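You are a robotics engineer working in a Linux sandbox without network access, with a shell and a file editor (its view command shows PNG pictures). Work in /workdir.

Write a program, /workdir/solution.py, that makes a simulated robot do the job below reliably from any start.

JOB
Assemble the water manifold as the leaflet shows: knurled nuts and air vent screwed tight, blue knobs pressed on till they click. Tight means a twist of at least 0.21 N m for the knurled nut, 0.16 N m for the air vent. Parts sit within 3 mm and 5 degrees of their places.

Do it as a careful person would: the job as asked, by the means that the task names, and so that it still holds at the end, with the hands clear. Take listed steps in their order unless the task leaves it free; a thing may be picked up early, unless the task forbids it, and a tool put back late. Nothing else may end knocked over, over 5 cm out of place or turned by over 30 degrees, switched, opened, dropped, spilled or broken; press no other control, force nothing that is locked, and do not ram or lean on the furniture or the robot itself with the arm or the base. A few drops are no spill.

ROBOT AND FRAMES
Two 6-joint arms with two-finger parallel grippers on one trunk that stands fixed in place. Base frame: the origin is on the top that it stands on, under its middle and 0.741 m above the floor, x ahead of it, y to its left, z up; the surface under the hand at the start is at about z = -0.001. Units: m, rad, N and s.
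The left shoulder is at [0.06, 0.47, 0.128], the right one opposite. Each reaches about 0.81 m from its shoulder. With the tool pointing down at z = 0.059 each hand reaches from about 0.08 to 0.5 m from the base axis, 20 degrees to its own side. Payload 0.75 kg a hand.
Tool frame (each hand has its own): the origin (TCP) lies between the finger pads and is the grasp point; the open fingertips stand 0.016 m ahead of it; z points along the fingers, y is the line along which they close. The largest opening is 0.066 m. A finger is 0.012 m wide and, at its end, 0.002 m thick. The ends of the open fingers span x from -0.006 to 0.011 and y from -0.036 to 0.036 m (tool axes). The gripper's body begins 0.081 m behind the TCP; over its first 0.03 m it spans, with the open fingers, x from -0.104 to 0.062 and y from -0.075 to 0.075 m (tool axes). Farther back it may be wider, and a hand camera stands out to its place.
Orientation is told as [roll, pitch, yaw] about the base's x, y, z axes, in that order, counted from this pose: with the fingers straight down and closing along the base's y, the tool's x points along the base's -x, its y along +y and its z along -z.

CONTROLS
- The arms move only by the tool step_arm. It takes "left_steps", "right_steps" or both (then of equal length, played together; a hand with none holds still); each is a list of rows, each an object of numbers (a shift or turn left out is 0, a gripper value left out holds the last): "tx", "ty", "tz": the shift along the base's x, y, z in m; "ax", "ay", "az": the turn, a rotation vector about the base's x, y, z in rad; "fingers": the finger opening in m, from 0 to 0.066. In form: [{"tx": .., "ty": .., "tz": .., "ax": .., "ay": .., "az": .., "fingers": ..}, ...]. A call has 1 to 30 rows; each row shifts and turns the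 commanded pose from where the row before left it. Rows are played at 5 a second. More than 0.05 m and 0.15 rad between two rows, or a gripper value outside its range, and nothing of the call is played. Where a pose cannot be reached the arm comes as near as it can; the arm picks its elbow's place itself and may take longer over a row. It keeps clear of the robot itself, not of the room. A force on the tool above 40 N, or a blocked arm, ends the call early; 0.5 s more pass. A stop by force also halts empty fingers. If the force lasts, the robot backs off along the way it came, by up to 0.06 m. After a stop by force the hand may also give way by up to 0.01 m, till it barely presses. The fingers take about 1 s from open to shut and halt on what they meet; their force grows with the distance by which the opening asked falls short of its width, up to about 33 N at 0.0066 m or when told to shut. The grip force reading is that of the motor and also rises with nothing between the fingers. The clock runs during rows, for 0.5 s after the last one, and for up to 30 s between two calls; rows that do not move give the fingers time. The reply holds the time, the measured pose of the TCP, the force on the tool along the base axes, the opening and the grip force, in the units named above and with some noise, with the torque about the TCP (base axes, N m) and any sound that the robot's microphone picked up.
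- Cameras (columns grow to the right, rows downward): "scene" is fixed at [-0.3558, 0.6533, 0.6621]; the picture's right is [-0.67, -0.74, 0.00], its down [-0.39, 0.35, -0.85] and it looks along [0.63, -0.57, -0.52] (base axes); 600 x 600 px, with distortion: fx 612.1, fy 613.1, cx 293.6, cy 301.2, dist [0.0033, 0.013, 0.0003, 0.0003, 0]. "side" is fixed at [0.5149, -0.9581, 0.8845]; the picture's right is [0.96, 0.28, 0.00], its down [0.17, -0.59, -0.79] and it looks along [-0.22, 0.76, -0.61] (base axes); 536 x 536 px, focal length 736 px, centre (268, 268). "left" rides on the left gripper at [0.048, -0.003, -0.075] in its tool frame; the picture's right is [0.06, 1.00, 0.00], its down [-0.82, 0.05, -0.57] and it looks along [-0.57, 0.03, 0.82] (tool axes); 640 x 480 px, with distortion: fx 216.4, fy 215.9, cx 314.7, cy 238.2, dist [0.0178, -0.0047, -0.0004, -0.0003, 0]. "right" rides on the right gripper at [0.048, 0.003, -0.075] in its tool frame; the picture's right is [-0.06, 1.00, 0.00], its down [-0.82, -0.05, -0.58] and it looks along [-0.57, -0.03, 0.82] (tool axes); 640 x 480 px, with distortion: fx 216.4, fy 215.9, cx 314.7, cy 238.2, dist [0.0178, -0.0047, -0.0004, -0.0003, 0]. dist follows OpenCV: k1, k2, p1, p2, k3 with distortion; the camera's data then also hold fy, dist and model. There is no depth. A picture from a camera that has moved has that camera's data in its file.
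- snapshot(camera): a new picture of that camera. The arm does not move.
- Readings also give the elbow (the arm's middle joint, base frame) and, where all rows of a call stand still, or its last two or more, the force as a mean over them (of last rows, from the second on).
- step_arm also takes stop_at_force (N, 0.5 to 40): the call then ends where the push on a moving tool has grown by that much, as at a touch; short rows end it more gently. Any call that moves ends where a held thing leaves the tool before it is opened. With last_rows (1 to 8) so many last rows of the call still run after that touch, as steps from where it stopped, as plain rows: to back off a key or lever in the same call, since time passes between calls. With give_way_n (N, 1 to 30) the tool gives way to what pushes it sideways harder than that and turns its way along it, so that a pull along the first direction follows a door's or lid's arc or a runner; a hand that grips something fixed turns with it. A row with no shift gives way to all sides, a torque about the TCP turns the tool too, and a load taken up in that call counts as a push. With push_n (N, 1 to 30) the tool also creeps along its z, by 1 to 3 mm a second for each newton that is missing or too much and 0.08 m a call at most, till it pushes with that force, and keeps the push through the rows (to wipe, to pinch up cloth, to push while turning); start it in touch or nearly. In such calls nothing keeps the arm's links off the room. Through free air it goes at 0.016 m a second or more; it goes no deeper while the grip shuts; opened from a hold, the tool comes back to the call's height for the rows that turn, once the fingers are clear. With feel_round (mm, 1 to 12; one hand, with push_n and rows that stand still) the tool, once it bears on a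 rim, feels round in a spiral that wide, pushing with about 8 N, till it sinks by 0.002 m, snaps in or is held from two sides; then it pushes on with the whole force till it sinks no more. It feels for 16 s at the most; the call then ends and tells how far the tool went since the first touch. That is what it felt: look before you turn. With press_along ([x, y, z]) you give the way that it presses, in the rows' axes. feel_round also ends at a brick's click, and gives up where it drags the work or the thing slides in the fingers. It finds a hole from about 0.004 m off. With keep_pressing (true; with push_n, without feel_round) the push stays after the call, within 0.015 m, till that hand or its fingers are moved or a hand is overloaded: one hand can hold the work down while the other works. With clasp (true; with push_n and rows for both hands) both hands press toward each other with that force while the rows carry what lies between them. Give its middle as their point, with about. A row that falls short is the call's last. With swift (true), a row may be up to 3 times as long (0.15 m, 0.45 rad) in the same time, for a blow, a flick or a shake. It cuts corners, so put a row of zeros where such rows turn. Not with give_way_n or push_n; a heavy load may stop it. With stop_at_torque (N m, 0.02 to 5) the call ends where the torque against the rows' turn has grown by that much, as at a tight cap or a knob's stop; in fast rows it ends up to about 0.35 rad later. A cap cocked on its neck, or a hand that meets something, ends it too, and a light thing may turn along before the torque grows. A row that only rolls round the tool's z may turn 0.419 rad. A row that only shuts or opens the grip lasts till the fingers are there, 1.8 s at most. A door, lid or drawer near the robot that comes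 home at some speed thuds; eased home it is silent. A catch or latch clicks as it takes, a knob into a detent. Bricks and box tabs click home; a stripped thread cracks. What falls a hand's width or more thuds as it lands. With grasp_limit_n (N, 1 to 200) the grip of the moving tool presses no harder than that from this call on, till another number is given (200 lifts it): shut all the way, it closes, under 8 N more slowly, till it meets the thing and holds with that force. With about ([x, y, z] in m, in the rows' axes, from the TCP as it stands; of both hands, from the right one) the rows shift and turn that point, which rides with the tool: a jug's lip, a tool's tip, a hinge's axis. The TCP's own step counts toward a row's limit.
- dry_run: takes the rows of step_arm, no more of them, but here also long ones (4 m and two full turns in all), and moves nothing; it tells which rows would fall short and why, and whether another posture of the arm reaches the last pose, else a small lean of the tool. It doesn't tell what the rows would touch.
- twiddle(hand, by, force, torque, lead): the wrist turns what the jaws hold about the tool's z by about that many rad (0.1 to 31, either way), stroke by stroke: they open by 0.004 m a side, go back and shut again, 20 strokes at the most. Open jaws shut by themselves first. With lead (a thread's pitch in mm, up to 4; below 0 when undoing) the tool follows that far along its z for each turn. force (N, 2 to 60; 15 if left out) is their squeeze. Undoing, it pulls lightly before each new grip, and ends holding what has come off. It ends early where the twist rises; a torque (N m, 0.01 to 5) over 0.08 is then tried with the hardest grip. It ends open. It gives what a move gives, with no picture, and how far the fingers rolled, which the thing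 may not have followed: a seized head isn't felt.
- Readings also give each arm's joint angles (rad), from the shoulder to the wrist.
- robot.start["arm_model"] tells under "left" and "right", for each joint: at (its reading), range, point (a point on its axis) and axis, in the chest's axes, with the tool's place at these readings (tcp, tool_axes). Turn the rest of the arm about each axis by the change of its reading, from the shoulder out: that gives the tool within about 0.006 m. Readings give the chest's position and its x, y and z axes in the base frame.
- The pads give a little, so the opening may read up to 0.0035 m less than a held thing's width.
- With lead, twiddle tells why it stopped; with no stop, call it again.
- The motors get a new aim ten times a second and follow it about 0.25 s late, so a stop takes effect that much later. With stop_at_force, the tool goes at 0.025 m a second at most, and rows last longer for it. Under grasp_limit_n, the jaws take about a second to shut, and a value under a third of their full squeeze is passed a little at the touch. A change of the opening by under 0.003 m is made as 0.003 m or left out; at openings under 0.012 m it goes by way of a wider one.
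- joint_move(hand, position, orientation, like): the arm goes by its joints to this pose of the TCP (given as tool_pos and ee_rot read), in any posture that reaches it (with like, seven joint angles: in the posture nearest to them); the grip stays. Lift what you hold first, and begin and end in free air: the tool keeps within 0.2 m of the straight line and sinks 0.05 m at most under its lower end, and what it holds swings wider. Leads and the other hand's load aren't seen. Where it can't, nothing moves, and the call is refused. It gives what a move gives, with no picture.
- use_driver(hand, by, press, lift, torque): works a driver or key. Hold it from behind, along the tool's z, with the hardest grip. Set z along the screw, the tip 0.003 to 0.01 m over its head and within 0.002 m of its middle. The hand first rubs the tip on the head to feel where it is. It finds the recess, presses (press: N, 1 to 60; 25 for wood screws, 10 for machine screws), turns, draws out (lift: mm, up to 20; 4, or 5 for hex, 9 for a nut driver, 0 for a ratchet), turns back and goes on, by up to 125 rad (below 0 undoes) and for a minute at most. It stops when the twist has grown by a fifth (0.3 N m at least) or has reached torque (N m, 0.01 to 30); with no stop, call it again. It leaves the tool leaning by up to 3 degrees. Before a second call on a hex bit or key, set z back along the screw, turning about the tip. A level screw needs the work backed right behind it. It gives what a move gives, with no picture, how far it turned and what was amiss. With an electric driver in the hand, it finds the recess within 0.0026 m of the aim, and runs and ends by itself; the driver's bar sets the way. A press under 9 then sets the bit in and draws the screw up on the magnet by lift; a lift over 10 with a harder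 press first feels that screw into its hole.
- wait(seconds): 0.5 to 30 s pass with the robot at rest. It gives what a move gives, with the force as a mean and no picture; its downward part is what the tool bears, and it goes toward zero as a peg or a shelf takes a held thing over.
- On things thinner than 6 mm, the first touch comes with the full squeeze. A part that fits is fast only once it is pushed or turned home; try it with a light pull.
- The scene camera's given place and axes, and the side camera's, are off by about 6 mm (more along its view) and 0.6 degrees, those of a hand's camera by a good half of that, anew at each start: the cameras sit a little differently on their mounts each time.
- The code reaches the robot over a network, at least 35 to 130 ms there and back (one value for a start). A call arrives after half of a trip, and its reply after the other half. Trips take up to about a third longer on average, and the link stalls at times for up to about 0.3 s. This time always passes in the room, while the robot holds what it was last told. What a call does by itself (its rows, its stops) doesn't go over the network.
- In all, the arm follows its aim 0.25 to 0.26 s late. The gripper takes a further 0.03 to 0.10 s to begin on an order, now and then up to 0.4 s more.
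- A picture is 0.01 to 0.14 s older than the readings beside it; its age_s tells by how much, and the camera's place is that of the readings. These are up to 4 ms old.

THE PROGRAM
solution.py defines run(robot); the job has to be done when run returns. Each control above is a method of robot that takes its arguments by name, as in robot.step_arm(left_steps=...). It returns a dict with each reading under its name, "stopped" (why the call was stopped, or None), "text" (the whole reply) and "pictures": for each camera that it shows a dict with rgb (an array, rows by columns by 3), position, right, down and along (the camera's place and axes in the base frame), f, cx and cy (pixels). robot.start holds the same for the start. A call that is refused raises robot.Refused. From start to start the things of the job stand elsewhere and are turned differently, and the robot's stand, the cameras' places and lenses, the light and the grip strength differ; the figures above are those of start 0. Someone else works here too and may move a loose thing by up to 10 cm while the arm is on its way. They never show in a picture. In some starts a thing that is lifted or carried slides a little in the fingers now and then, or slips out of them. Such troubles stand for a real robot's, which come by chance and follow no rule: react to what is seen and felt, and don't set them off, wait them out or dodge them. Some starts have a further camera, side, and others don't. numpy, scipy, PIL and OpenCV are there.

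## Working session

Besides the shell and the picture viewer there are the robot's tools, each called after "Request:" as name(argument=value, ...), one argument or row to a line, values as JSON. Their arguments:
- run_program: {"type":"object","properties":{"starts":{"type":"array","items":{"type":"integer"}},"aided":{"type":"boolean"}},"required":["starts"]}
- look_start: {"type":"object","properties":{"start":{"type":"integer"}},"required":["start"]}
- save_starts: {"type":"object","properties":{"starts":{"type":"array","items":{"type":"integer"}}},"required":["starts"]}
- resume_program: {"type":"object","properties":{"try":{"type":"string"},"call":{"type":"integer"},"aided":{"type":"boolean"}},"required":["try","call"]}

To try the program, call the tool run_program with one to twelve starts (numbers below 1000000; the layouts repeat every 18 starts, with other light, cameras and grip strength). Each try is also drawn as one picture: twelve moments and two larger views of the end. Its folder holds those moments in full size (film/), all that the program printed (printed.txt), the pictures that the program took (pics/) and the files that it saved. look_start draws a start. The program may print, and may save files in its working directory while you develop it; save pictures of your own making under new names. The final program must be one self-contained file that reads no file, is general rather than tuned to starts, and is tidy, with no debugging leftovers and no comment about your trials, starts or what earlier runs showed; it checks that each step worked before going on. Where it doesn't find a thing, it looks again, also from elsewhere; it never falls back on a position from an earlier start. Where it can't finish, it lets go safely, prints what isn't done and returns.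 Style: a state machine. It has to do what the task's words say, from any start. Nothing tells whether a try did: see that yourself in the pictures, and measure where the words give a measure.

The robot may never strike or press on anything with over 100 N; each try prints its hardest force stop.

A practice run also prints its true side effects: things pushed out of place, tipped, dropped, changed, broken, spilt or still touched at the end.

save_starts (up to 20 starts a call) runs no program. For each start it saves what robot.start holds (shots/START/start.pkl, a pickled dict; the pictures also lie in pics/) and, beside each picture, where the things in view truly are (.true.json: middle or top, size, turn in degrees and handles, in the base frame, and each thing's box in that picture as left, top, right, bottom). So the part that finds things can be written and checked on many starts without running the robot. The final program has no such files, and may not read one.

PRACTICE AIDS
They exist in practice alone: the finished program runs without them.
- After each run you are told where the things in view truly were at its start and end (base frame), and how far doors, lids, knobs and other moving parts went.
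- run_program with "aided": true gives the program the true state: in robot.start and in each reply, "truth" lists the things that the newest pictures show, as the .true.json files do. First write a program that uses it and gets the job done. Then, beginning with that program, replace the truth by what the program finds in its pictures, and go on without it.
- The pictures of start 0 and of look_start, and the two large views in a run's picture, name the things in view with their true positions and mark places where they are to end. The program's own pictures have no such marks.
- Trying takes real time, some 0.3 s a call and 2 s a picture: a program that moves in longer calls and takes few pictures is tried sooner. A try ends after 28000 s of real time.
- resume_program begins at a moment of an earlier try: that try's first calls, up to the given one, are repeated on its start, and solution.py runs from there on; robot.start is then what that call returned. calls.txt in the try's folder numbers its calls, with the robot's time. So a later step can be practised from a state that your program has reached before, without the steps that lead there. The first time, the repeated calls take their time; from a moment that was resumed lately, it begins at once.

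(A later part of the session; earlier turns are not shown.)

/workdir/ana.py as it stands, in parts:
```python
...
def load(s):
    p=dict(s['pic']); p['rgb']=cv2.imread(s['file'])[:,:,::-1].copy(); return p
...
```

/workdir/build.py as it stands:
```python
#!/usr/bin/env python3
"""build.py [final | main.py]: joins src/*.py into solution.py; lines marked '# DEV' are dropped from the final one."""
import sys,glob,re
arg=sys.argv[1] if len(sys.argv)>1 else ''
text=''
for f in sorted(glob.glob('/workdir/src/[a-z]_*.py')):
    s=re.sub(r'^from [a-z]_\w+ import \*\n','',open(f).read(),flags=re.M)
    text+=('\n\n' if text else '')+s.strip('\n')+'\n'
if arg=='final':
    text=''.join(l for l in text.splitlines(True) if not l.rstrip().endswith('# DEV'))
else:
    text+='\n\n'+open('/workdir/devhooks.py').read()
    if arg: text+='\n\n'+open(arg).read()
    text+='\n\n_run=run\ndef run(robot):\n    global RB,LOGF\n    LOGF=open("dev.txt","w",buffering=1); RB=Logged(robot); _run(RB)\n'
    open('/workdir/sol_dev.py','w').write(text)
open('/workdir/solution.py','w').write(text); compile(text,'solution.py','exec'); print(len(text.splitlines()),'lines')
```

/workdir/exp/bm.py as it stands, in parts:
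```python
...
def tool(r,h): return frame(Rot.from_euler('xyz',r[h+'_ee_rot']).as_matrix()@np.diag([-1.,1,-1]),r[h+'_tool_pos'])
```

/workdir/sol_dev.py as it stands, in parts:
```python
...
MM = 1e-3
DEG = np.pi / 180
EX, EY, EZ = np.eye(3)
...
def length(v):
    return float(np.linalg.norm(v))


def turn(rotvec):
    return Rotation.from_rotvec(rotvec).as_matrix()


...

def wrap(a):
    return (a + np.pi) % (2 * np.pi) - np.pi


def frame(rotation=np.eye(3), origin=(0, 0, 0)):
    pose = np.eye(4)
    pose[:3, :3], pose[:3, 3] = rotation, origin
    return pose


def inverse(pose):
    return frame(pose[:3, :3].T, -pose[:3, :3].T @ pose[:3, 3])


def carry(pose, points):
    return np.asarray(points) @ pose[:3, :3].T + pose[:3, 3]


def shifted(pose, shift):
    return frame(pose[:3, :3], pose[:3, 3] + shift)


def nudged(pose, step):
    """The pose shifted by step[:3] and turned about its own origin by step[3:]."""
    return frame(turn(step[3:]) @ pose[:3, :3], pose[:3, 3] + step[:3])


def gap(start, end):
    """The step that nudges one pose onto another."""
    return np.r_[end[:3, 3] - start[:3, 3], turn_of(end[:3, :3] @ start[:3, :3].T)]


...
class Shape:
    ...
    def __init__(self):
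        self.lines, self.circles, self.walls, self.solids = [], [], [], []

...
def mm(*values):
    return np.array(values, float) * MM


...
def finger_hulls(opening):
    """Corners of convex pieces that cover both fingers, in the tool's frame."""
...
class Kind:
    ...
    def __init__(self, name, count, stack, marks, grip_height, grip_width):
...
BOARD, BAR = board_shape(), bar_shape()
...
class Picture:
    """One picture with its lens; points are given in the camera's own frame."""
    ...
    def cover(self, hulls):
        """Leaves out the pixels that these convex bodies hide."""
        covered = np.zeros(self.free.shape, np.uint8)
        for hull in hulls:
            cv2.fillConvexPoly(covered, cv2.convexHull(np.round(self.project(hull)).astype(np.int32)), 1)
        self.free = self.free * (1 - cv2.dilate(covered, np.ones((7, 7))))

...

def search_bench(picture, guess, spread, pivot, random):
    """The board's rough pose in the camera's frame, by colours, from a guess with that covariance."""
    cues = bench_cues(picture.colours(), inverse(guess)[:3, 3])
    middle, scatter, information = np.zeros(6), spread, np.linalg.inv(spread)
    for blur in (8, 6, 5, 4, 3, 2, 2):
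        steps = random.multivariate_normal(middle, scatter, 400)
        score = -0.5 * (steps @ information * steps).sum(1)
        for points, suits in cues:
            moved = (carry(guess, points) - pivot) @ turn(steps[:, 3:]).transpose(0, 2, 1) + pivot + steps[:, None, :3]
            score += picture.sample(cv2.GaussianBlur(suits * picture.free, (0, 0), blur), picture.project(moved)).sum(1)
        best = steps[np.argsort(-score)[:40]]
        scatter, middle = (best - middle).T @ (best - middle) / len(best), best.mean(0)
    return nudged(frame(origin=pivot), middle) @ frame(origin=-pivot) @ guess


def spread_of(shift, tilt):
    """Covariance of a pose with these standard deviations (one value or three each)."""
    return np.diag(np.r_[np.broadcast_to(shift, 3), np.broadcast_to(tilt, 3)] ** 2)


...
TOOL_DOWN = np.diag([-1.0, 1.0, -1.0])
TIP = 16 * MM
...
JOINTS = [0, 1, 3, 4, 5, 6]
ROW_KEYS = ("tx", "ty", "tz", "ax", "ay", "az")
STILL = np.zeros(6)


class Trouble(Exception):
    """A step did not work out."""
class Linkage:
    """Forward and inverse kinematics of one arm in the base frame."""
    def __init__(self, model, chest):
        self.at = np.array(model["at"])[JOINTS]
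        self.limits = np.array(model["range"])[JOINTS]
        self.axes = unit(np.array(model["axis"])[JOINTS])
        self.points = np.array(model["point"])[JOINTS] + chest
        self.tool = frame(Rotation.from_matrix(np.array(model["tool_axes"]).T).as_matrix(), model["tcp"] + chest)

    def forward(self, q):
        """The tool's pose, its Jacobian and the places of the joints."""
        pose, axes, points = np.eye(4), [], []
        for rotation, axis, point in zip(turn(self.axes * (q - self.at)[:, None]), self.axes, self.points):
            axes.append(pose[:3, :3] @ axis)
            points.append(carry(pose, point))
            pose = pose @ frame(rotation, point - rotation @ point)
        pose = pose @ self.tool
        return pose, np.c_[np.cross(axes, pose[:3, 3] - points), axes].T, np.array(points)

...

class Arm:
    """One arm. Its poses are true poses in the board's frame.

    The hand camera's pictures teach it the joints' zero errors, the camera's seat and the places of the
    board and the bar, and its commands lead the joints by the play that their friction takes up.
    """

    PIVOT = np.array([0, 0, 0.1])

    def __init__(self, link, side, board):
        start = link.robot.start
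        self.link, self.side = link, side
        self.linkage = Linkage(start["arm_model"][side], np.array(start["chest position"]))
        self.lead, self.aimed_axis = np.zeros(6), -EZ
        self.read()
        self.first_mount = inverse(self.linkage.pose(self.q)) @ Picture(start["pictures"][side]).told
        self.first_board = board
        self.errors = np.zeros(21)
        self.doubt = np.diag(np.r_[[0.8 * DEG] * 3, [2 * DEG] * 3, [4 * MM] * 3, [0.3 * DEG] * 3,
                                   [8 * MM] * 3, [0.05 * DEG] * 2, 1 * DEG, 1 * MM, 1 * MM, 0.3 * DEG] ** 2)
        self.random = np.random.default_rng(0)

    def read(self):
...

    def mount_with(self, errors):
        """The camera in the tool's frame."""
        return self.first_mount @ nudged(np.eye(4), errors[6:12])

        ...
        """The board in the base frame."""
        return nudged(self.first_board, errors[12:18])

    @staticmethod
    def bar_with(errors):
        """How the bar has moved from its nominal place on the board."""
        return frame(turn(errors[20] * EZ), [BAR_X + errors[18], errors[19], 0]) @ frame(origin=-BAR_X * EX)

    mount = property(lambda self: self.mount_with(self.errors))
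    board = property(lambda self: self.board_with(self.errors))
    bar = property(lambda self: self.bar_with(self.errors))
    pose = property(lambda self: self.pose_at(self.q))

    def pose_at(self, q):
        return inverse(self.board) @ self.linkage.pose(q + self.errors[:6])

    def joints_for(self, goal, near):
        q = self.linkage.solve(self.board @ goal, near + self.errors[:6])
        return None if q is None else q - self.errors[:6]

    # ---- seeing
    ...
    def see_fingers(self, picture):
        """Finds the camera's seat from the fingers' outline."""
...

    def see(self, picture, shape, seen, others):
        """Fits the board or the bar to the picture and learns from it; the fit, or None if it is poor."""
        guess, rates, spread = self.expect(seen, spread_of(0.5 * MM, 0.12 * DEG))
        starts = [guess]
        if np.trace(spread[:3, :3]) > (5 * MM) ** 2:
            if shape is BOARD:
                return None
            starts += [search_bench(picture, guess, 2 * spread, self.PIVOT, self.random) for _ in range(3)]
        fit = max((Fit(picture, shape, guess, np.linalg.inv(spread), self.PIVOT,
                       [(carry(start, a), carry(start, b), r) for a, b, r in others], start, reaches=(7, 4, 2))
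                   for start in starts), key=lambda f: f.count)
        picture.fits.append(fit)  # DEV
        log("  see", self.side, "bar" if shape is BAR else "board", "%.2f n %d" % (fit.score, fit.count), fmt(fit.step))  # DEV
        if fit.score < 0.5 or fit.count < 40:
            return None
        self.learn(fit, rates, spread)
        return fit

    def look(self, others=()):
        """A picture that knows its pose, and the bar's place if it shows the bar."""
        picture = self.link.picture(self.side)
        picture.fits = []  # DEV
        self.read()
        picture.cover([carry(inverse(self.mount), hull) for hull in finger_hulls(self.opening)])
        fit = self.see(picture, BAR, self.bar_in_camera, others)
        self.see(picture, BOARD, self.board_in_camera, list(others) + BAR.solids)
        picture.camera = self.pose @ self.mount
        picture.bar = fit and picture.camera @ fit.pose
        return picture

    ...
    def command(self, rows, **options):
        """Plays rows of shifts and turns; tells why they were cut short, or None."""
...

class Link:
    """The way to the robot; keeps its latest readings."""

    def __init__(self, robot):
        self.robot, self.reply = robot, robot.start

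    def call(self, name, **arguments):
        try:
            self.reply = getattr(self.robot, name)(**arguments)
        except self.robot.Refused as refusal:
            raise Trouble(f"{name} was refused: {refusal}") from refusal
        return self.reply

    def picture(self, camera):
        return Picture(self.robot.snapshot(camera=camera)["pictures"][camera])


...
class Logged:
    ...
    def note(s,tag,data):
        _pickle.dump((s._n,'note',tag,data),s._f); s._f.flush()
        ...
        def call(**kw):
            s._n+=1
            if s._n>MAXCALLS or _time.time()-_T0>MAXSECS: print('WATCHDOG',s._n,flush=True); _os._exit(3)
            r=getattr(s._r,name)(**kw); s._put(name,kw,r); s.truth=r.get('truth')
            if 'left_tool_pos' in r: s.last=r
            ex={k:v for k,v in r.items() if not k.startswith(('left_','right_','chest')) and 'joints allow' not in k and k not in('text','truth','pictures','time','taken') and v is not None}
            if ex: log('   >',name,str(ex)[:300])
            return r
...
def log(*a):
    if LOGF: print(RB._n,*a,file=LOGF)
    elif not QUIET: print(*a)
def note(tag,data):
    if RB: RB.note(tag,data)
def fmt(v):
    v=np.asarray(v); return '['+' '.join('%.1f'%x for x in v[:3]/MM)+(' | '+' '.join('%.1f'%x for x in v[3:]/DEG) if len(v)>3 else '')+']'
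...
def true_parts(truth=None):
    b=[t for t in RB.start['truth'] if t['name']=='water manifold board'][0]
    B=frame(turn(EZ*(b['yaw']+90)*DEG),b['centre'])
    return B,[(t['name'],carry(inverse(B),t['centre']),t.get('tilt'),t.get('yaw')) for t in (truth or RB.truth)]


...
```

```bash
cd /workdir
for s in 4 16; do grep -e '\*' -e 'push' runs/012_start$s/dev.txt | sed -e 's/\] w[0-9.]* \[[^]]*\]/]/' -e 's/  */ /g' | cut -c1-130 | grep -v tight; done; grep -e settle -e see runs/012_start4/dev.txt | head -24 | sed 's/  */ /g'
```

```text
31 *near [-66.2 101.5 98.6] T0.03 t38 part [-67.5 101.4 86.0] (0, -8.0) bar [-70.8 -1.2 32.0]
32 push4 [-67.4 100.6 96.8] T-0.03 t39 {}
33 push24 [-67.1 100.0 83.3] T0.01 t45 {'feel_round': 3}
34 *in [-67.1 100.0 83.3] T0.01 t45 part [-68.8 99.5 73.0] (2, -7.0) bar [-69.9 -1.3 32.0]
35 push1 [-67.1 100.0 83.3] T-0.01 t47 {}
38 *left [-67.4 99.6 145.5] T0.02 t50 part [-68.8 99.5 73.0] (1, -7.0) bar [-69.9 -1.3 32.0]
64 *near [-68.6 98.4 97.5] T0.02 t79 part [-69.9 98.7 86.0] (1, 20.0) bar [-69.9 -1.3 32.0]
65 push3 [-68.1 98.0 90.6] T-0.00 t82 {}
66 push3 [-68.6 98.8 81.8] T-0.02 t88 {'feel_round': 2}
67 *in [-68.6 98.8 81.8] T-0.02 t88 part [-69.0 98.6 71.0] (1, 21.0) bar [-69.9 -1.3 32.0]
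70 *stroke [-69.2 99.8 76.9] T0.06 t93 part [-69.8 99.7 68.0] (0, 149.0) bar [-69.9 -1.3 32.0]
77 *stroke [-66.3 95.1 76.4] T0.09 t107 part [-69.0 98.6 66.0] (0, -135.0) bar [-70.0 -2.3 32.0]
85 *stroke [-67.4 97.3 75.1] T0.09 t121 part [-69.0 98.6 65.0] (0, -62.0) bar [-70.0 -2.3 32.0]
93 *stroke [-67.0 97.2 70.9] T0.07 t134 part [-69.0 98.6 64.0] (0, 0.0) bar [-70.0 -2.3 32.0]
101 *stroke [-69.0 102.1 67.0] T-0.13 t146 part [-69.0 98.6 64.0] (0, -63.0) bar [-70.0 -2.3 32.0]
115 *more [-69.0 103.9 67.1] T0.27 t160 part [-69.0 98.6 64.0] (0, -64.0) bar [-70.0 -2.3 32.0]
120 *more [-68.9 104.2 67.2] T0.37 t164 part [-69.0 98.6 64.0] (0, -65.0) bar [-70.0 -2.3 32.0]
125 *more [-68.5 104.4 67.4] T0.30 t168 part [-69.0 98.6 64.0] (0, -67.0) bar [-70.0 -2.3 32.0]
128 *left [-68.8 103.1 132.6] T0.01 t170 part [-69.0 98.6 64.0] (0, -67.0) bar [-70.0 -2.3 32.0]
29 *near [-68.9 -135.8 100.7] T0.04 t38 part [-68.1 -136.6 89.0] (1, -76.0) bar [-70.3 -1.0 32.0]
30 push4 [-69.5 -135.6 99.9] T-0.01 t40 {}
31 push4 [-70.5 -136.0 94.5] T0.01 t44 {'feel_round': 3}
32 *in [-70.5 -136.0 94.5] T0.01 t44 part [-69.0 -136.3 83.0] (0, -75.0) bar [-70.3 -1.0 32.0]
35 *stroke [-70.0 -135.1 93.7] T-0.01 t47 part [-69.0 -136.3 83.0] (0, 179.0) bar [-70.3 -1.0 32.0]
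42 *stroke [-70.3 -136.5 90.1] T0.07 t60 part [-69.0 -136.3 81.0] (0, -125.0) bar [-70.3 -1.0 32.0]
50 *stroke [-70.2 -137.7 83.9] T0.08 t75 part [-69.0 -136.3 80.0] (0, -70.0) bar [-70.3 -1.0 32.0]
58 *stroke [-69.9 -137.1 79.3] T0.07 t90 part [-69.0 -136.3 79.0] (0, -13.0) bar [-70.3 -1.0 32.0]
66 *stroke [-68.7 -135.0 70.1] T-0.09 t103 part [-69.0 -136.3 79.0] (0, -60.0) bar [-70.3 -1.0 32.0]
80 *more [-70.0 -135.3 69.2] T0.22 t118 part [-70.0 -136.1 79.0] (0, -66.0) bar [-70.3 -1.0 32.0]
85 *more [-70.0 -135.3 69.2] T0.31 t122 part [-70.0 -136.1 79.0] (0, -68.0) bar [-70.3 -1.0 32.0]
90 *more [-70.0 -135.3 69.2] T0.38 t127 part [-70.0 -136.1 79.0] (0, -70.0) bar [-70.3 -1.0 32.0]
93 *left [-70.4 -135.4 139.0] T-0.03 t129 part [-70.0 -136.1 79.0] (0, -70.0) bar [-70.3 -1.0 32.0]
5 see left bar 0.72 n 362 [-5.9 -2.9 4.2 | -2.9 -0.1 -0.7]
5 see left board 0.94 n 169 [-0.2 -0.2 -0.5 | -0.1 0.0 -0.0]
7 see left bar 0.75 n 270 [-0.3 -0.6 -0.6 | -0.0 -0.2 0.1]
7 see left board 0.96 n 158 [0.2 -0.4 -0.1 | -0.0 -0.0 -0.0]
11 see left bar 0.59 n 32 [-1.0 1.4 1.8 | 0.1 0.0 -0.1]
11 see left board 0.97 n 89 [-0.9 1.7 0.3 | -0.0 0.1 -0.2]
14 settle [0.9 -2.4 2.0 | -0.5 0.1 0.2] [ 1. 12. -2. 2. -3. 0.]
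15 settle [1.0 -1.1 3.4 | -0.1 0.2 0.1] [ 1. 9. -4. 0. -4. 5.]
16 settle [2.2 -4.2 3.5 | -0.8 -0.3 0.2] [ -2. -17. -12. 2. 3. -2.]
17 settle [0.3 -1.2 1.2 | -0.1 -0.3 -0.2] [ 2. -13. -5. -2. -3. 2.]
18 settle [-1.3 2.3 -0.1 | 0.7 0.1 0.0] [ 1. -12. -1. 4. 1. -2.]
19 settle [-0.2 1.5 -0.2 | 0.5 -0.2 0.0] [ 2. -12. -1. 0. 4. 1.]
25 see left bar 0.70 n 365 [0.3 -0.0 0.2 | -0.1 0.0 0.0]
25 see left board 0.94 n 150 [0.0 0.3 -0.0 | -0.0 0.1 -0.0]
26 settle [-0.4 0.4 2.5 | -0.2 0.1 0.0] [-2. 11. 5. -0. -0. -2.]
27 settle [0.2 -1.2 3.5 | -0.5 -0.0 0.1] [ -3. -22. 1. 3. 4. -1.]
28 settle [0.7 -1.1 1.7 | -0.3 -0.0 -0.0] [ -4. -17. -9. 4. 4. 0.]
29 settle [-0.4 0.3 1.4 | 0.2 0.1 -0.0] [ -2. -16. -9. -4. -1. 2.]
43 see left bar 0.00 n 0 [-0.0 -0.0 0.0 | 0.0 0.0 0.0]
43 see left board 0.99 n 86 [-0.5 0.5 0.3 | -0.0 0.0 -0.1]
46 settle [0.9 -0.0 1.2 | 0.0 -0.3 0.1] [-1. 12. -6. -2. -2. 2.]
47 settle [-0.7 1.1 1.3 | 0.3 0.1 0.2] [-1. 12. -6. -2. 2. 5.]
48 settle [-1.1 0.4 1.2 | 0.3 0.1 -0.2] [ 1. 13. -7. -2. 9. 2.]
49 settle [-1.1 0.4 1.3 | 0.2 0.1 -0.2] [ 1. 12. -7. 5. 9. -5.]
```

```bash
cd /workdir && python3 - <<'E'
import json,glob,numpy as np
for s in range(18):
    T={}
    for f in glob.glob(f'shots/{s}/pics/*.true.json'):
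        j=json.load(open(f)); j=j if isinstance(j,list) else [v for v in j.values() if isinstance(v,list)][0]
        for t in j: T[t['name'],tuple(t['centre'])]=t
    T=list(T.values()); b=[t for t in T if t['name'].endswith('board')][0]; a=np.radians(b['yaw']+90); R=np.array([[np.cos(a),-np.sin(a),0],[np.sin(a),np.cos(a),0],[0,0,1]])
    P=[t for t in T if t['name'].split()[-1] in('insert','nut','knob','vent')]; o=[]
    sh=lambda c:[int(1e3*np.hypot(c[0]-.06,c[1]-y)) for y in(.47,-.47)]
    for t in P:
        c=np.array(t['centre']); l=(c-b['centre'])@R*1e3; d=min(np.hypot(*(c-u['centre'])[:2]) for u in P if u is not t)*1e3
        bar=np.hypot(l[0]+70,max(0,abs(l[1])-152)); f=[]
        if t.get('tilt',0)>3: f.append('t%d'%t['tilt'])
        if min(sh(c))>555: f.append('far%d'%min(sh(c)))
        if np.hypot(*c[:2])<.16: f.append('post%d'%(1e3*np.hypot(*c[:2])))
        if bar<62: f.append('bar%d'%bar)
        if d<45: f.append('nb%d'%d)
        if f: o.append('%s(%d,%d)%s'%(t['name'].split()[-1][0].upper(),c[0]*1e3,c[1]*1e3,','.join(f)))
    ports=[sh(b['centre']+R@[-.07,y,0]) for y in(.1,-.08)]
    print(s,len(P),'L%d-%d R%d-%d'%(ports[0][0],ports[1][0],ports[0][1],ports[1][1]),' '.join(o))
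E
```

```text
0 13 L410-580 R572-396 V(89,-209)t108
1 13 L389-558 R575-396 I(185,199)bar52 K(35,-218)t24 V(193,-177)t90
2 13 L381-560 R591-431 I(163,217)bar58 I(75,-59)t104,post95 N(398,176)t31 K(419,90)t20
3 13 L418-581 R556-376 I(178,172)bar53 I(78,248)t104 K(31,-261)t23 N(439,180)t31 V(310,-293)t90
4 13 L443-621 R539-381 I(104,95)post140 N(434,45)t24,far566 K(158,-255)t22 V(295,-266)t90
5 13 L371-529 R668-500 K(259,-142)bar55 N(506,69)t16,far599 N(476,-87)far565
6 13 L430-601 R574-409 I(98,225)t104 I(239,162)bar33 N(460,224)t19 V(71,-157)t90
7 13 L401-576 R576-407 I(181,192)bar49 K(126,-235)t23 V(319,-234)t90
8 13 L404-549 R623-445 I(314,208)bar54 K(92,-198)t16 N(432,46)far564 N(517,220)t28 V(262,-222)t90
9 13 L427-605 R548-388 I(202,162)bar52,nb43 N(245,153)nb43 K(459,-186)t21 V(457,-261)t90
10 13 L336-505 R661-491 I(81,200)t104 K(141,-52)t20,post150 N(447,-50)far571 K(231,-124)bar44 V(163,-182)t90
11 13 L414-590 R548-373 I(14,178)t104 I(70,48)post84 N(390,-95)t31 N(385,220)t26 V(432,-237)t90
12 13 L327-507 R621-453 I(44,150)post156 I(-34,244)t104 K(194,-136)bar41 K(86,-127)t15,post153
13 13 L419-585 R595-428 I(112,233)t104 I(245,181)bar34 N(419,39)far560 V(435,-255)t90
14 13 L392-570 R594-440 I(48,175)t104 V(437,-176)t90Traceback (most recent call last):
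  File "<stdin>", line 7, in <module>
IndexError: list index out of range
```

```bash
cd /workdir
python3 - <<'E'
s=open('src/a_geometry.py').read()
s=s.replace('''def wrap(a):''','''def angle_about(axis, a, b):
    """The turn about the axis that takes direction a toward direction b."""
    return np.arctan2(np.cross(a, b) @ axis, (a * b).sum(-1) - (a @ axis) * (b @ axis))


def wrap(a):''')
s=s.replace('''    pose = np.eye(4)
    pose[:3, :3], pose[:3, 3] = rotation, origin
    return pose
''','''    """A pose, or an array of poses."""
    pose = np.zeros(np.broadcast_shapes(np.shape(rotation)[:-2], np.shape(origin)[:-1]) + (4, 4))
    pose[..., :3, :3], pose[..., :3, 3], pose[..., 3, 3] = rotation, origin, 1
    return pose
''').replace('''    return frame(pose[:3, :3].T, -pose[:3, :3].T @ pose[:3, 3])''','''    return np.linalg.inv(pose)''')
s=s.replace('''    return frame(pose[:3, :3], pose[:3, 3] + shift)''','''    return frame(origin=shift) @ pose''')
s=s.replace('''    return Rotation.from_rotvec(rotvec).as_matrix()
''','''    rotvec = np.asarray(rotvec, float)
    return Rotation.from_rotvec(rotvec.reshape(-1, 3)).as_matrix().reshape(rotvec.shape + (3,))


def spin(axis, by):
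    """The pose, or the poses, turned about the axis by that much."""
    return frame(turn(np.multiply.outer(by, axis)))
''')
open('src/a_geometry.py','w').write(s)

s=open('src/e_arm.py').read()
i,j=s.index("    def forward(self, q):"),s.index("class Arm:")
s=s[:i]+'''        self.shoulder, self.wrist = self.points[1], carry(inverse(self.tool), self.points[4])
        self.roll_sign = np.sign(self.axes[5] @ self.tool[:3, 2])

    def motion(self, changes, first=0):
        """How the links behind some joints move when these turn by the changes."""
        motion = np.eye(4)
        for axis, point, change in zip(self.axes[first:], self.points[first:], changes):
            motion = motion @ frame(origin=point) @ spin(axis, change) @ frame(origin=-point)
        return motion

    def pose(self, q):
        return self.motion((q - self.at).T) @ self.tool

    def rough_solve(self, goal):
        """Joint angles with the elbow up and the wrist unflipped, NaN where the goal is too far."""
        axes = self.axes
        upper, fore = self.points[2] - self.shoulder, self.points[4] - self.points[2]
        reach = goal[..., :3, :3] @ self.wrist + goal[..., :3, 3] - self.shoulder
        waist = angle_about(axes[0], upper + fore, reach)
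        reach = np.einsum("...ji,...j->...i", spin(axes[0], waist)[..., :3, :3], reach)
        cosine = ((reach ** 2).sum(-1) - upper @ upper - fore @ fore) / (2 * length(upper) * length(fore))
        bend = angle_about(axes[2], upper, fore)
        elbow = np.sign(bend) * np.arccos(np.clip(cosine, -1, 1)) - bend
        lift = angle_about(axes[1], upper + spin(axes[2], elbow)[..., :3, :3] @ fore, reach)
        rest = inverse(self.motion([waist, lift, elbow])) @ goal @ inverse(self.tool)
        pointing, bend = rest[..., :3, :3] @ axes[5], angle_about(axes[4], axes[3], axes[5])
        nod = np.sign(bend) * np.arccos(np.clip(pointing @ axes[3], -1, 1)) - bend
        twist = angle_about(axes[3], spin(axes[4], nod)[..., :3, :3] @ axes[5], pointing)
        rest = inverse(self.motion([twist, nod], 3)) @ rest
        roll = angle_about(axes[5], axes[4], rest[..., :3, :3] @ axes[4])
        q = wrap(self.at + np.stack([waist, lift, elbow, twist, nod, roll], -1))
        return np.where((cosine < 0.995)[..., None], q, np.nan)

    def solve(self, goal):
        q = self.rough_solve(goal)
        return q if np.isnan(q).any() else self.rough_solve(goal @ inverse(self.pose(q)) @ goal)

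    def allows(self, q, margin):
        return ((q > self.limits[:, 0] + margin) & (q < self.limits[:, 1] - margin)).all(-1)


'''+s[j:]
s=s.replace('''model["tcp"] + chest)

        self.shoulder''','''model["tcp"] + chest)
        self.shoulder''')
i,j=s.index("    def __init__(self, link, side, board):"),s.index("    def mount_with")
s=s[:i]+'''    def __init__(self, link, side):
        start = link.robot.start
        self.link, self.side, self.sign = link, side, 1 if side == "left" else -1
        self.linkage = Linkage(start["arm_model"][side], np.array(start["chest position"]))
        self.aim, self.extra_lead = None, np.zeros((2, 6))
        self.first_mount = inverse(self.linkage.pose(self.q)) @ Picture(start["pictures"][side]).told
        self.first_board = np.eye(4)
        self.errors = np.zeros(21)
        self.doubt = np.diag(np.r_[[0.8 * DEG] * 3, [2.5 * DEG] * 3, [4 * MM] * 3, [0.3 * DEG] * 3,
                                   mm(20, 20, 8), [0.05 * DEG] * 2, 3 * DEG, 1 * MM, 1 * MM, 0.3 * DEG] ** 2)
        self.random = np.random.default_rng(0)

    def reading(self, name):
        return np.array(self.link.reply[f"{self.side}_{name}"])

'''+s[j:]
s=s.replace('''    mount = property(''','''    q = property(lambda self: self.reading("joint angles")[JOINTS])
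    opening = property(lambda self: float(self.reading("width")))
    mount = property(''')
s=s.replace('''    def joints_for(self, goal, near):
        q = self.linkage.solve(self.board @ goal, near + self.errors[:6])
        return None if q is None else q - self.errors[:6]
''','''    def rough_joints(self, goals):
        return self.linkage.rough_solve(self.board @ goals) - self.errors[:6]

    def joints_for(self, goals):
        q = self.linkage.solve(self.board @ goals) - self.errors[:6]
        if not self.linkage.allows(q, 0.01).all():
            raise Trouble(f"the {self.side} arm cannot reach there")
        return q
''')
i,j=s.index("    def look(self"),s.index("class Link:")
s=s[:i]+'''    def snapshot(self):
        picture = self.link.picture(self.side)
        picture.fits = []  # DEV
        picture.cover([carry(inverse(self.mount), hull) for hull in finger_hulls(self.opening)])
        return picture

    def find_board(self):
        """Searches a new picture for the bar on its board, anywhere before the robot."""
        picture = self.snapshot()
        view = inverse(self.linkage.pose(self.q) @ self.mount)
        guess, axes = view @ frame(origin=0.3 * EX), np.kron(np.eye(2), view[:3, :3])
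        spread = axes @ spread_of(mm(80, 100, 10), np.array([3, 3, 20]) * DEG) @ axes.T
        for _ in range(4):
            found = inverse(view) @ search_bench(picture, guess, spread, guess[:3, 3], self.random, 1500)
            self.first_board = shifted(spin(EZ, angle_about(EZ, EX, found[:3, 0])), found[:3, 3] * [1, 1, 0])
            if self.see(picture, BAR, self.bar_in_camera, (), 150):
                return True
        self.first_board = np.eye(4)
        return False

    def look(self, others=()):
        """A picture that knows its pose, and the bar's place if it shows the bar."""
        picture = self.snapshot()
        fit = self.see(picture, BAR, self.bar_in_camera, others)
        self.see(picture, BOARD, self.board_in_camera, list(others) + BAR.solids)
        picture.camera = self.pose @ self.mount
        picture.bar = fit and picture.camera @ fit.pose
        return picture

    # ---- moving

    def take_aim(self, aim):
        """Sets the commanded joint angles outright."""
        pose = self.linkage.pose(aim)
        self.link.call("joint_move", hand=self.side, position=pose[:3, 3].tolist(), like=np.insert(aim, 2, 0).tolist(),
                       orientation=Rotation.from_matrix(pose[:3, :3] @ TOOL_DOWN).as_euler("xyz").tolist())
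        self.aim = aim

    def command(self, aims, pace=0.149, **options):
        """Plays commanded joint angles; tells why they were cut short, or None."""
        if self.aim is None:
            self.take_aim(self.q)
        poses, rows = self.linkage.pose(np.vstack([self.aim, aims])), []
        for step in map(gap, poses, poses[1:]):
            pieces = int(max(length(step[:3]) / 0.049, length(step[3:]) / pace)) + 1
            rows += [dict(zip(ROW_KEYS, (step / pieces).tolist()))] * pieces
        for first in range(0, len(rows), 30):
            reply = self.link.call("step_arm", **{self.side + "_steps": rows[first:first + 30]}, **options)
            if reply["stopped"] or "out of reach" in reply["text"]:
                self.aim = self.q if reply["stopped"] else None
                return reply["stopped"] or "out of reach"
        self.aim = self.q if "push_n" in options else aims[-1]
        return None

    def leads(self, q):
        """How far each joint's command has to lead for the joint to turn down, and to turn up."""
        stretch = length((carry(self.linkage.pose(q), self.linkage.wrist) - self.linkage.shoulder)[:2])
        return np.array([[-2, -16 - 55 * stretch, -10, -2.5, -4, -2], [2, -4, 4, 2.5, 4, 2]]) * 1e-3 + self.extra_lead

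    def follow(self, path):
        """Moves the joints through a list of angles."""
        start = previous = self.q
        lead, last_way, aims = np.zeros(6) if self.aim is None else self.aim - start, np.zeros(6), []
        for q in path:
            way = np.sign(q - previous) * (abs(q - previous) > 1e-3)
            lead = np.select([way < 0, way > 0], self.leads(q), lead)
            previous, last_way = np.where(way, q, previous), np.where(way, way, last_way)
            aims.append(q + lead)
        stopped = self.command(aims + aims[-1:])
        if stopped:
            raise Trouble(f"the {self.side} arm did not get through ({stopped})")
        note("move", (self.side, start, path[-1], self.q, self.aim, last_way, len(path)))  # DEV
        if abs(path[-1] - start).max() < 0.12:
            learnt = 0.4 * np.clip(path[-1] - self.q, -5e-3, 5e-3) * [last_way < 0, last_way > 0]
            self.extra_lead = np.clip(self.extra_lead + learnt, -0.012, 0.012)

    def glide(self, goal, pace=25 * MM):
        """Moves the tool straight to the goal, easing in and out."""
        start = self.pose
        step = gap(start, goal)
        count = max(length(step[:3]) / pace, length(step[3:]) / 0.14)
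        self.follow(self.joints_for(np.array([nudged(start, step * t) for t in eased(count)])))

    def settle(self, goal, side=0.7 * MM, tries=6):
        """Corrects till the fingertips are that near the goal's; the wrist alone takes up small errors."""
        tip = frame(origin=TIP * EZ)
        for _ in range(tries):
            error = gap(self.pose @ tip, goal @ tip)
            log("    settle", fmt(error))  # DEV
            if not -1.5 * MM < error[2] < 2.5 * MM or length(error[3:]) > 1.3 * DEG or length(error[:2]) > 3 * MM:
                self.glide(goal)
            elif length(error[:2]) > side:
                weights = np.array([1, 1, 0.3, 0.02, 0.02, 0.02])
                rates = np.array([gap(self.pose @ tip, self.pose_at(self.q + 1e-4 * e) @ tip) for e in np.eye(6)[3:]])
                change = np.linalg.lstsq((rates * weights).T * 1e4, error * weights, rcond=None)[0]
                self.follow([self.q + np.r_[0, 0, 0, change]])
            else:
                return True
        return False

    def grip(self, opening, force=200):
        self.link.call("step_arm", **{self.side + "_steps": [{"fingers": float(opening)}]}, grasp_limit_n=force)


def eased(count):
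    """Fractions of a way, gentle at both ends and nowhere farther apart than one in count."""
    t = np.linspace(0, 1, int(1.5 * count) + 2)[1:]
    return t * t * (3 - 2 * t)


'''+s[j:]
s=s.replace("def see(self, picture, shape, seen, others):","def see(self, picture, shape, seen, others, least=40):").replace("fit.count < 40","fit.count < least").replace("STILL = np.zeros(6)\n","")
open('src/e_arm.py','w').write(s)
s=open('src/c_vision.py').read()
s=s.replace("def search_bench(picture, guess, spread, pivot, random):","def search_bench(picture, guess, spread, pivot, random, count=400):").replace("scatter, 400)","scatter, count)")
open('src/c_vision.py','w').write(s)
E
cat > exp/s1.py <<'E'
MAXCALLS=200; MAXSECS=900
def run(robot):
    link=Link(robot); arms=[Arm(link,h) for h in('left','right')]
    def go(a,x,y,z,yaw,lean=0):
        q=a.linkage.solve(shifted(spin(EZ,a.sign*yaw*DEG)@spin(EY,lean*DEG)@frame(TOOL_DOWN),[x,a.sign*y,z]))
        a.follow(a.q+np.outer(eased(abs(q-a.q).max()/.11),q-a.q))
    go(arms[1],.25,.42,.25,-30)
    for a in arms:
        go(a,.22,.12,.22,0); log('fingers',a.see_fingers(link.picture(a.side))); t=_time.process_time(); ok=a.find_board(); log('board',ok,_time.process_time()-t)
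        for v in ((.25,.13,.2,-70),(.16,.15,.2,0),(.02,.2,.2,0),(.29,.17,.2,0),(.42,.17,.2,0),(.25,.33,.2,-90)):
            go(a,*v); p=a.look(); note('cam',(a.side,p.camera,a.mount))
        log('result',a.side,fmt(gap(true_parts()[0],a.board)),(a.errors[:6]/DEG).round(1),fmt(a.errors[18:]))
        for k in range(3):
            r=(.3,.43,.54)[k]; t=a.random.uniform(.5,.9); g=inverse(a.board)@frame(TOOL_DOWN,a.linkage.shoulder*[1,1,0]+[r*np.cos(t),-a.sign*r*np.sin(t),.105])
            a.glide(shifted(g,.05*EZ),.04); a.glide(shifted(g,.025*EZ),.02); a.glide(shifted(g,.005*EZ),.012); a.glide(g); a.settle(g); a.glide(shifted(g,.015*EZ),.012)
        go(a,.25,.42,.25,-30)
E
python3 build.py exp/s1.py; export OMP_NUM_THREADS=1; python3 - <<'E'
from sol_dev import *
import pickle,time
st=pickle.load(open('shots/3/start.pkl','rb'))
for h in('left','right'):
    lk=Linkage(st['arm_model'][h],np.array(st['chest position'])); q=lk.at+np.random.uniform(-.5,.5,(2000,6)); P=lk.pose(q); t=time.time(); r=lk.rough_solve(P); t=time.time()-t
    print(h,t,np.nanpercentile(abs(r-q),[50,95],axis=0),np.isnan(r).any(1).sum(),abs(lk.solve(P[3])-q[3]).max(),lk.limits.T,lk.axes[1:5].round(2).tolist())
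E
```

```text
798 lines
left 0.004613637924194336 [[0.     0.0001 0.0001 0.     0.0001 0.    ]
 [0.0001 0.0002 0.0003 0.     0.0002 0.0001]] 0 1.5494625693612818e-08 [[-3.0543 -1.8151  0.0349 -3.0543 -1.8326 -3.0543]
 [ 3.0543  1.2217  3.1067  3.0543  2.1991  3.0543]] [[0.87, 0.49, 0.0], [0.87, 0.49, 0.0], [-0.47, 0.83, -0.3], [0.87, 0.49, 0.0]]
right 0.004044532775878906 [[0.     0.     0.0001 0.     0.     0.    ]
 [0.0001 0.0001 0.0002 0.0001 0.0001 0.0001]] 0 4.422135546633399e-09 [[-3.0543 -1.8151  0.0349 -3.0543 -1.8326 -3.0543]
 [ 3.0543  1.2217  3.1067  3.0543  2.1991  3.0543]] [[-0.77, 0.64, 0.0], [-0.77, 0.64, 0.0], [0.64, 0.77, 0.09], [-0.77, 0.64, 0.0]]
```

```bash
cd /workdir && ls && wc -l src/*.py exp/*.py
```

```text
__pycache__
ana.py
build.py
devhooks.py
devlib.py
exp
layouts.py
mont.py
pics
runs
shots
sol_dev.py
solution.py
src
start0
trace.py
v
  153 src/a_geometry.py
   96 src/b_things.py
  177 src/c_vision.py
  301 src/e_arm.py
   14 exp/ba.py
   61 exp/bm.py
   20 exp/e1.py
   52 exp/e10.py
   15 exp/e2.py
   24 exp/e3.py
   26 exp/e3b.py
   18 exp/e4.py
   37 exp/e5.py
   12 exp/e6.py
   13 exp/e7.py
   11 exp/e8.py
    9 exp/e9.py
   23 exp/k1.py
   16 exp/k2.py
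   29 exp/k3.py
   53 exp/m1.py
   53 exp/m2.py
   69 exp/m3.py
   49 exp/m4.py
   27 exp/m5.py
   16 exp/s1.py
 1374 total
```

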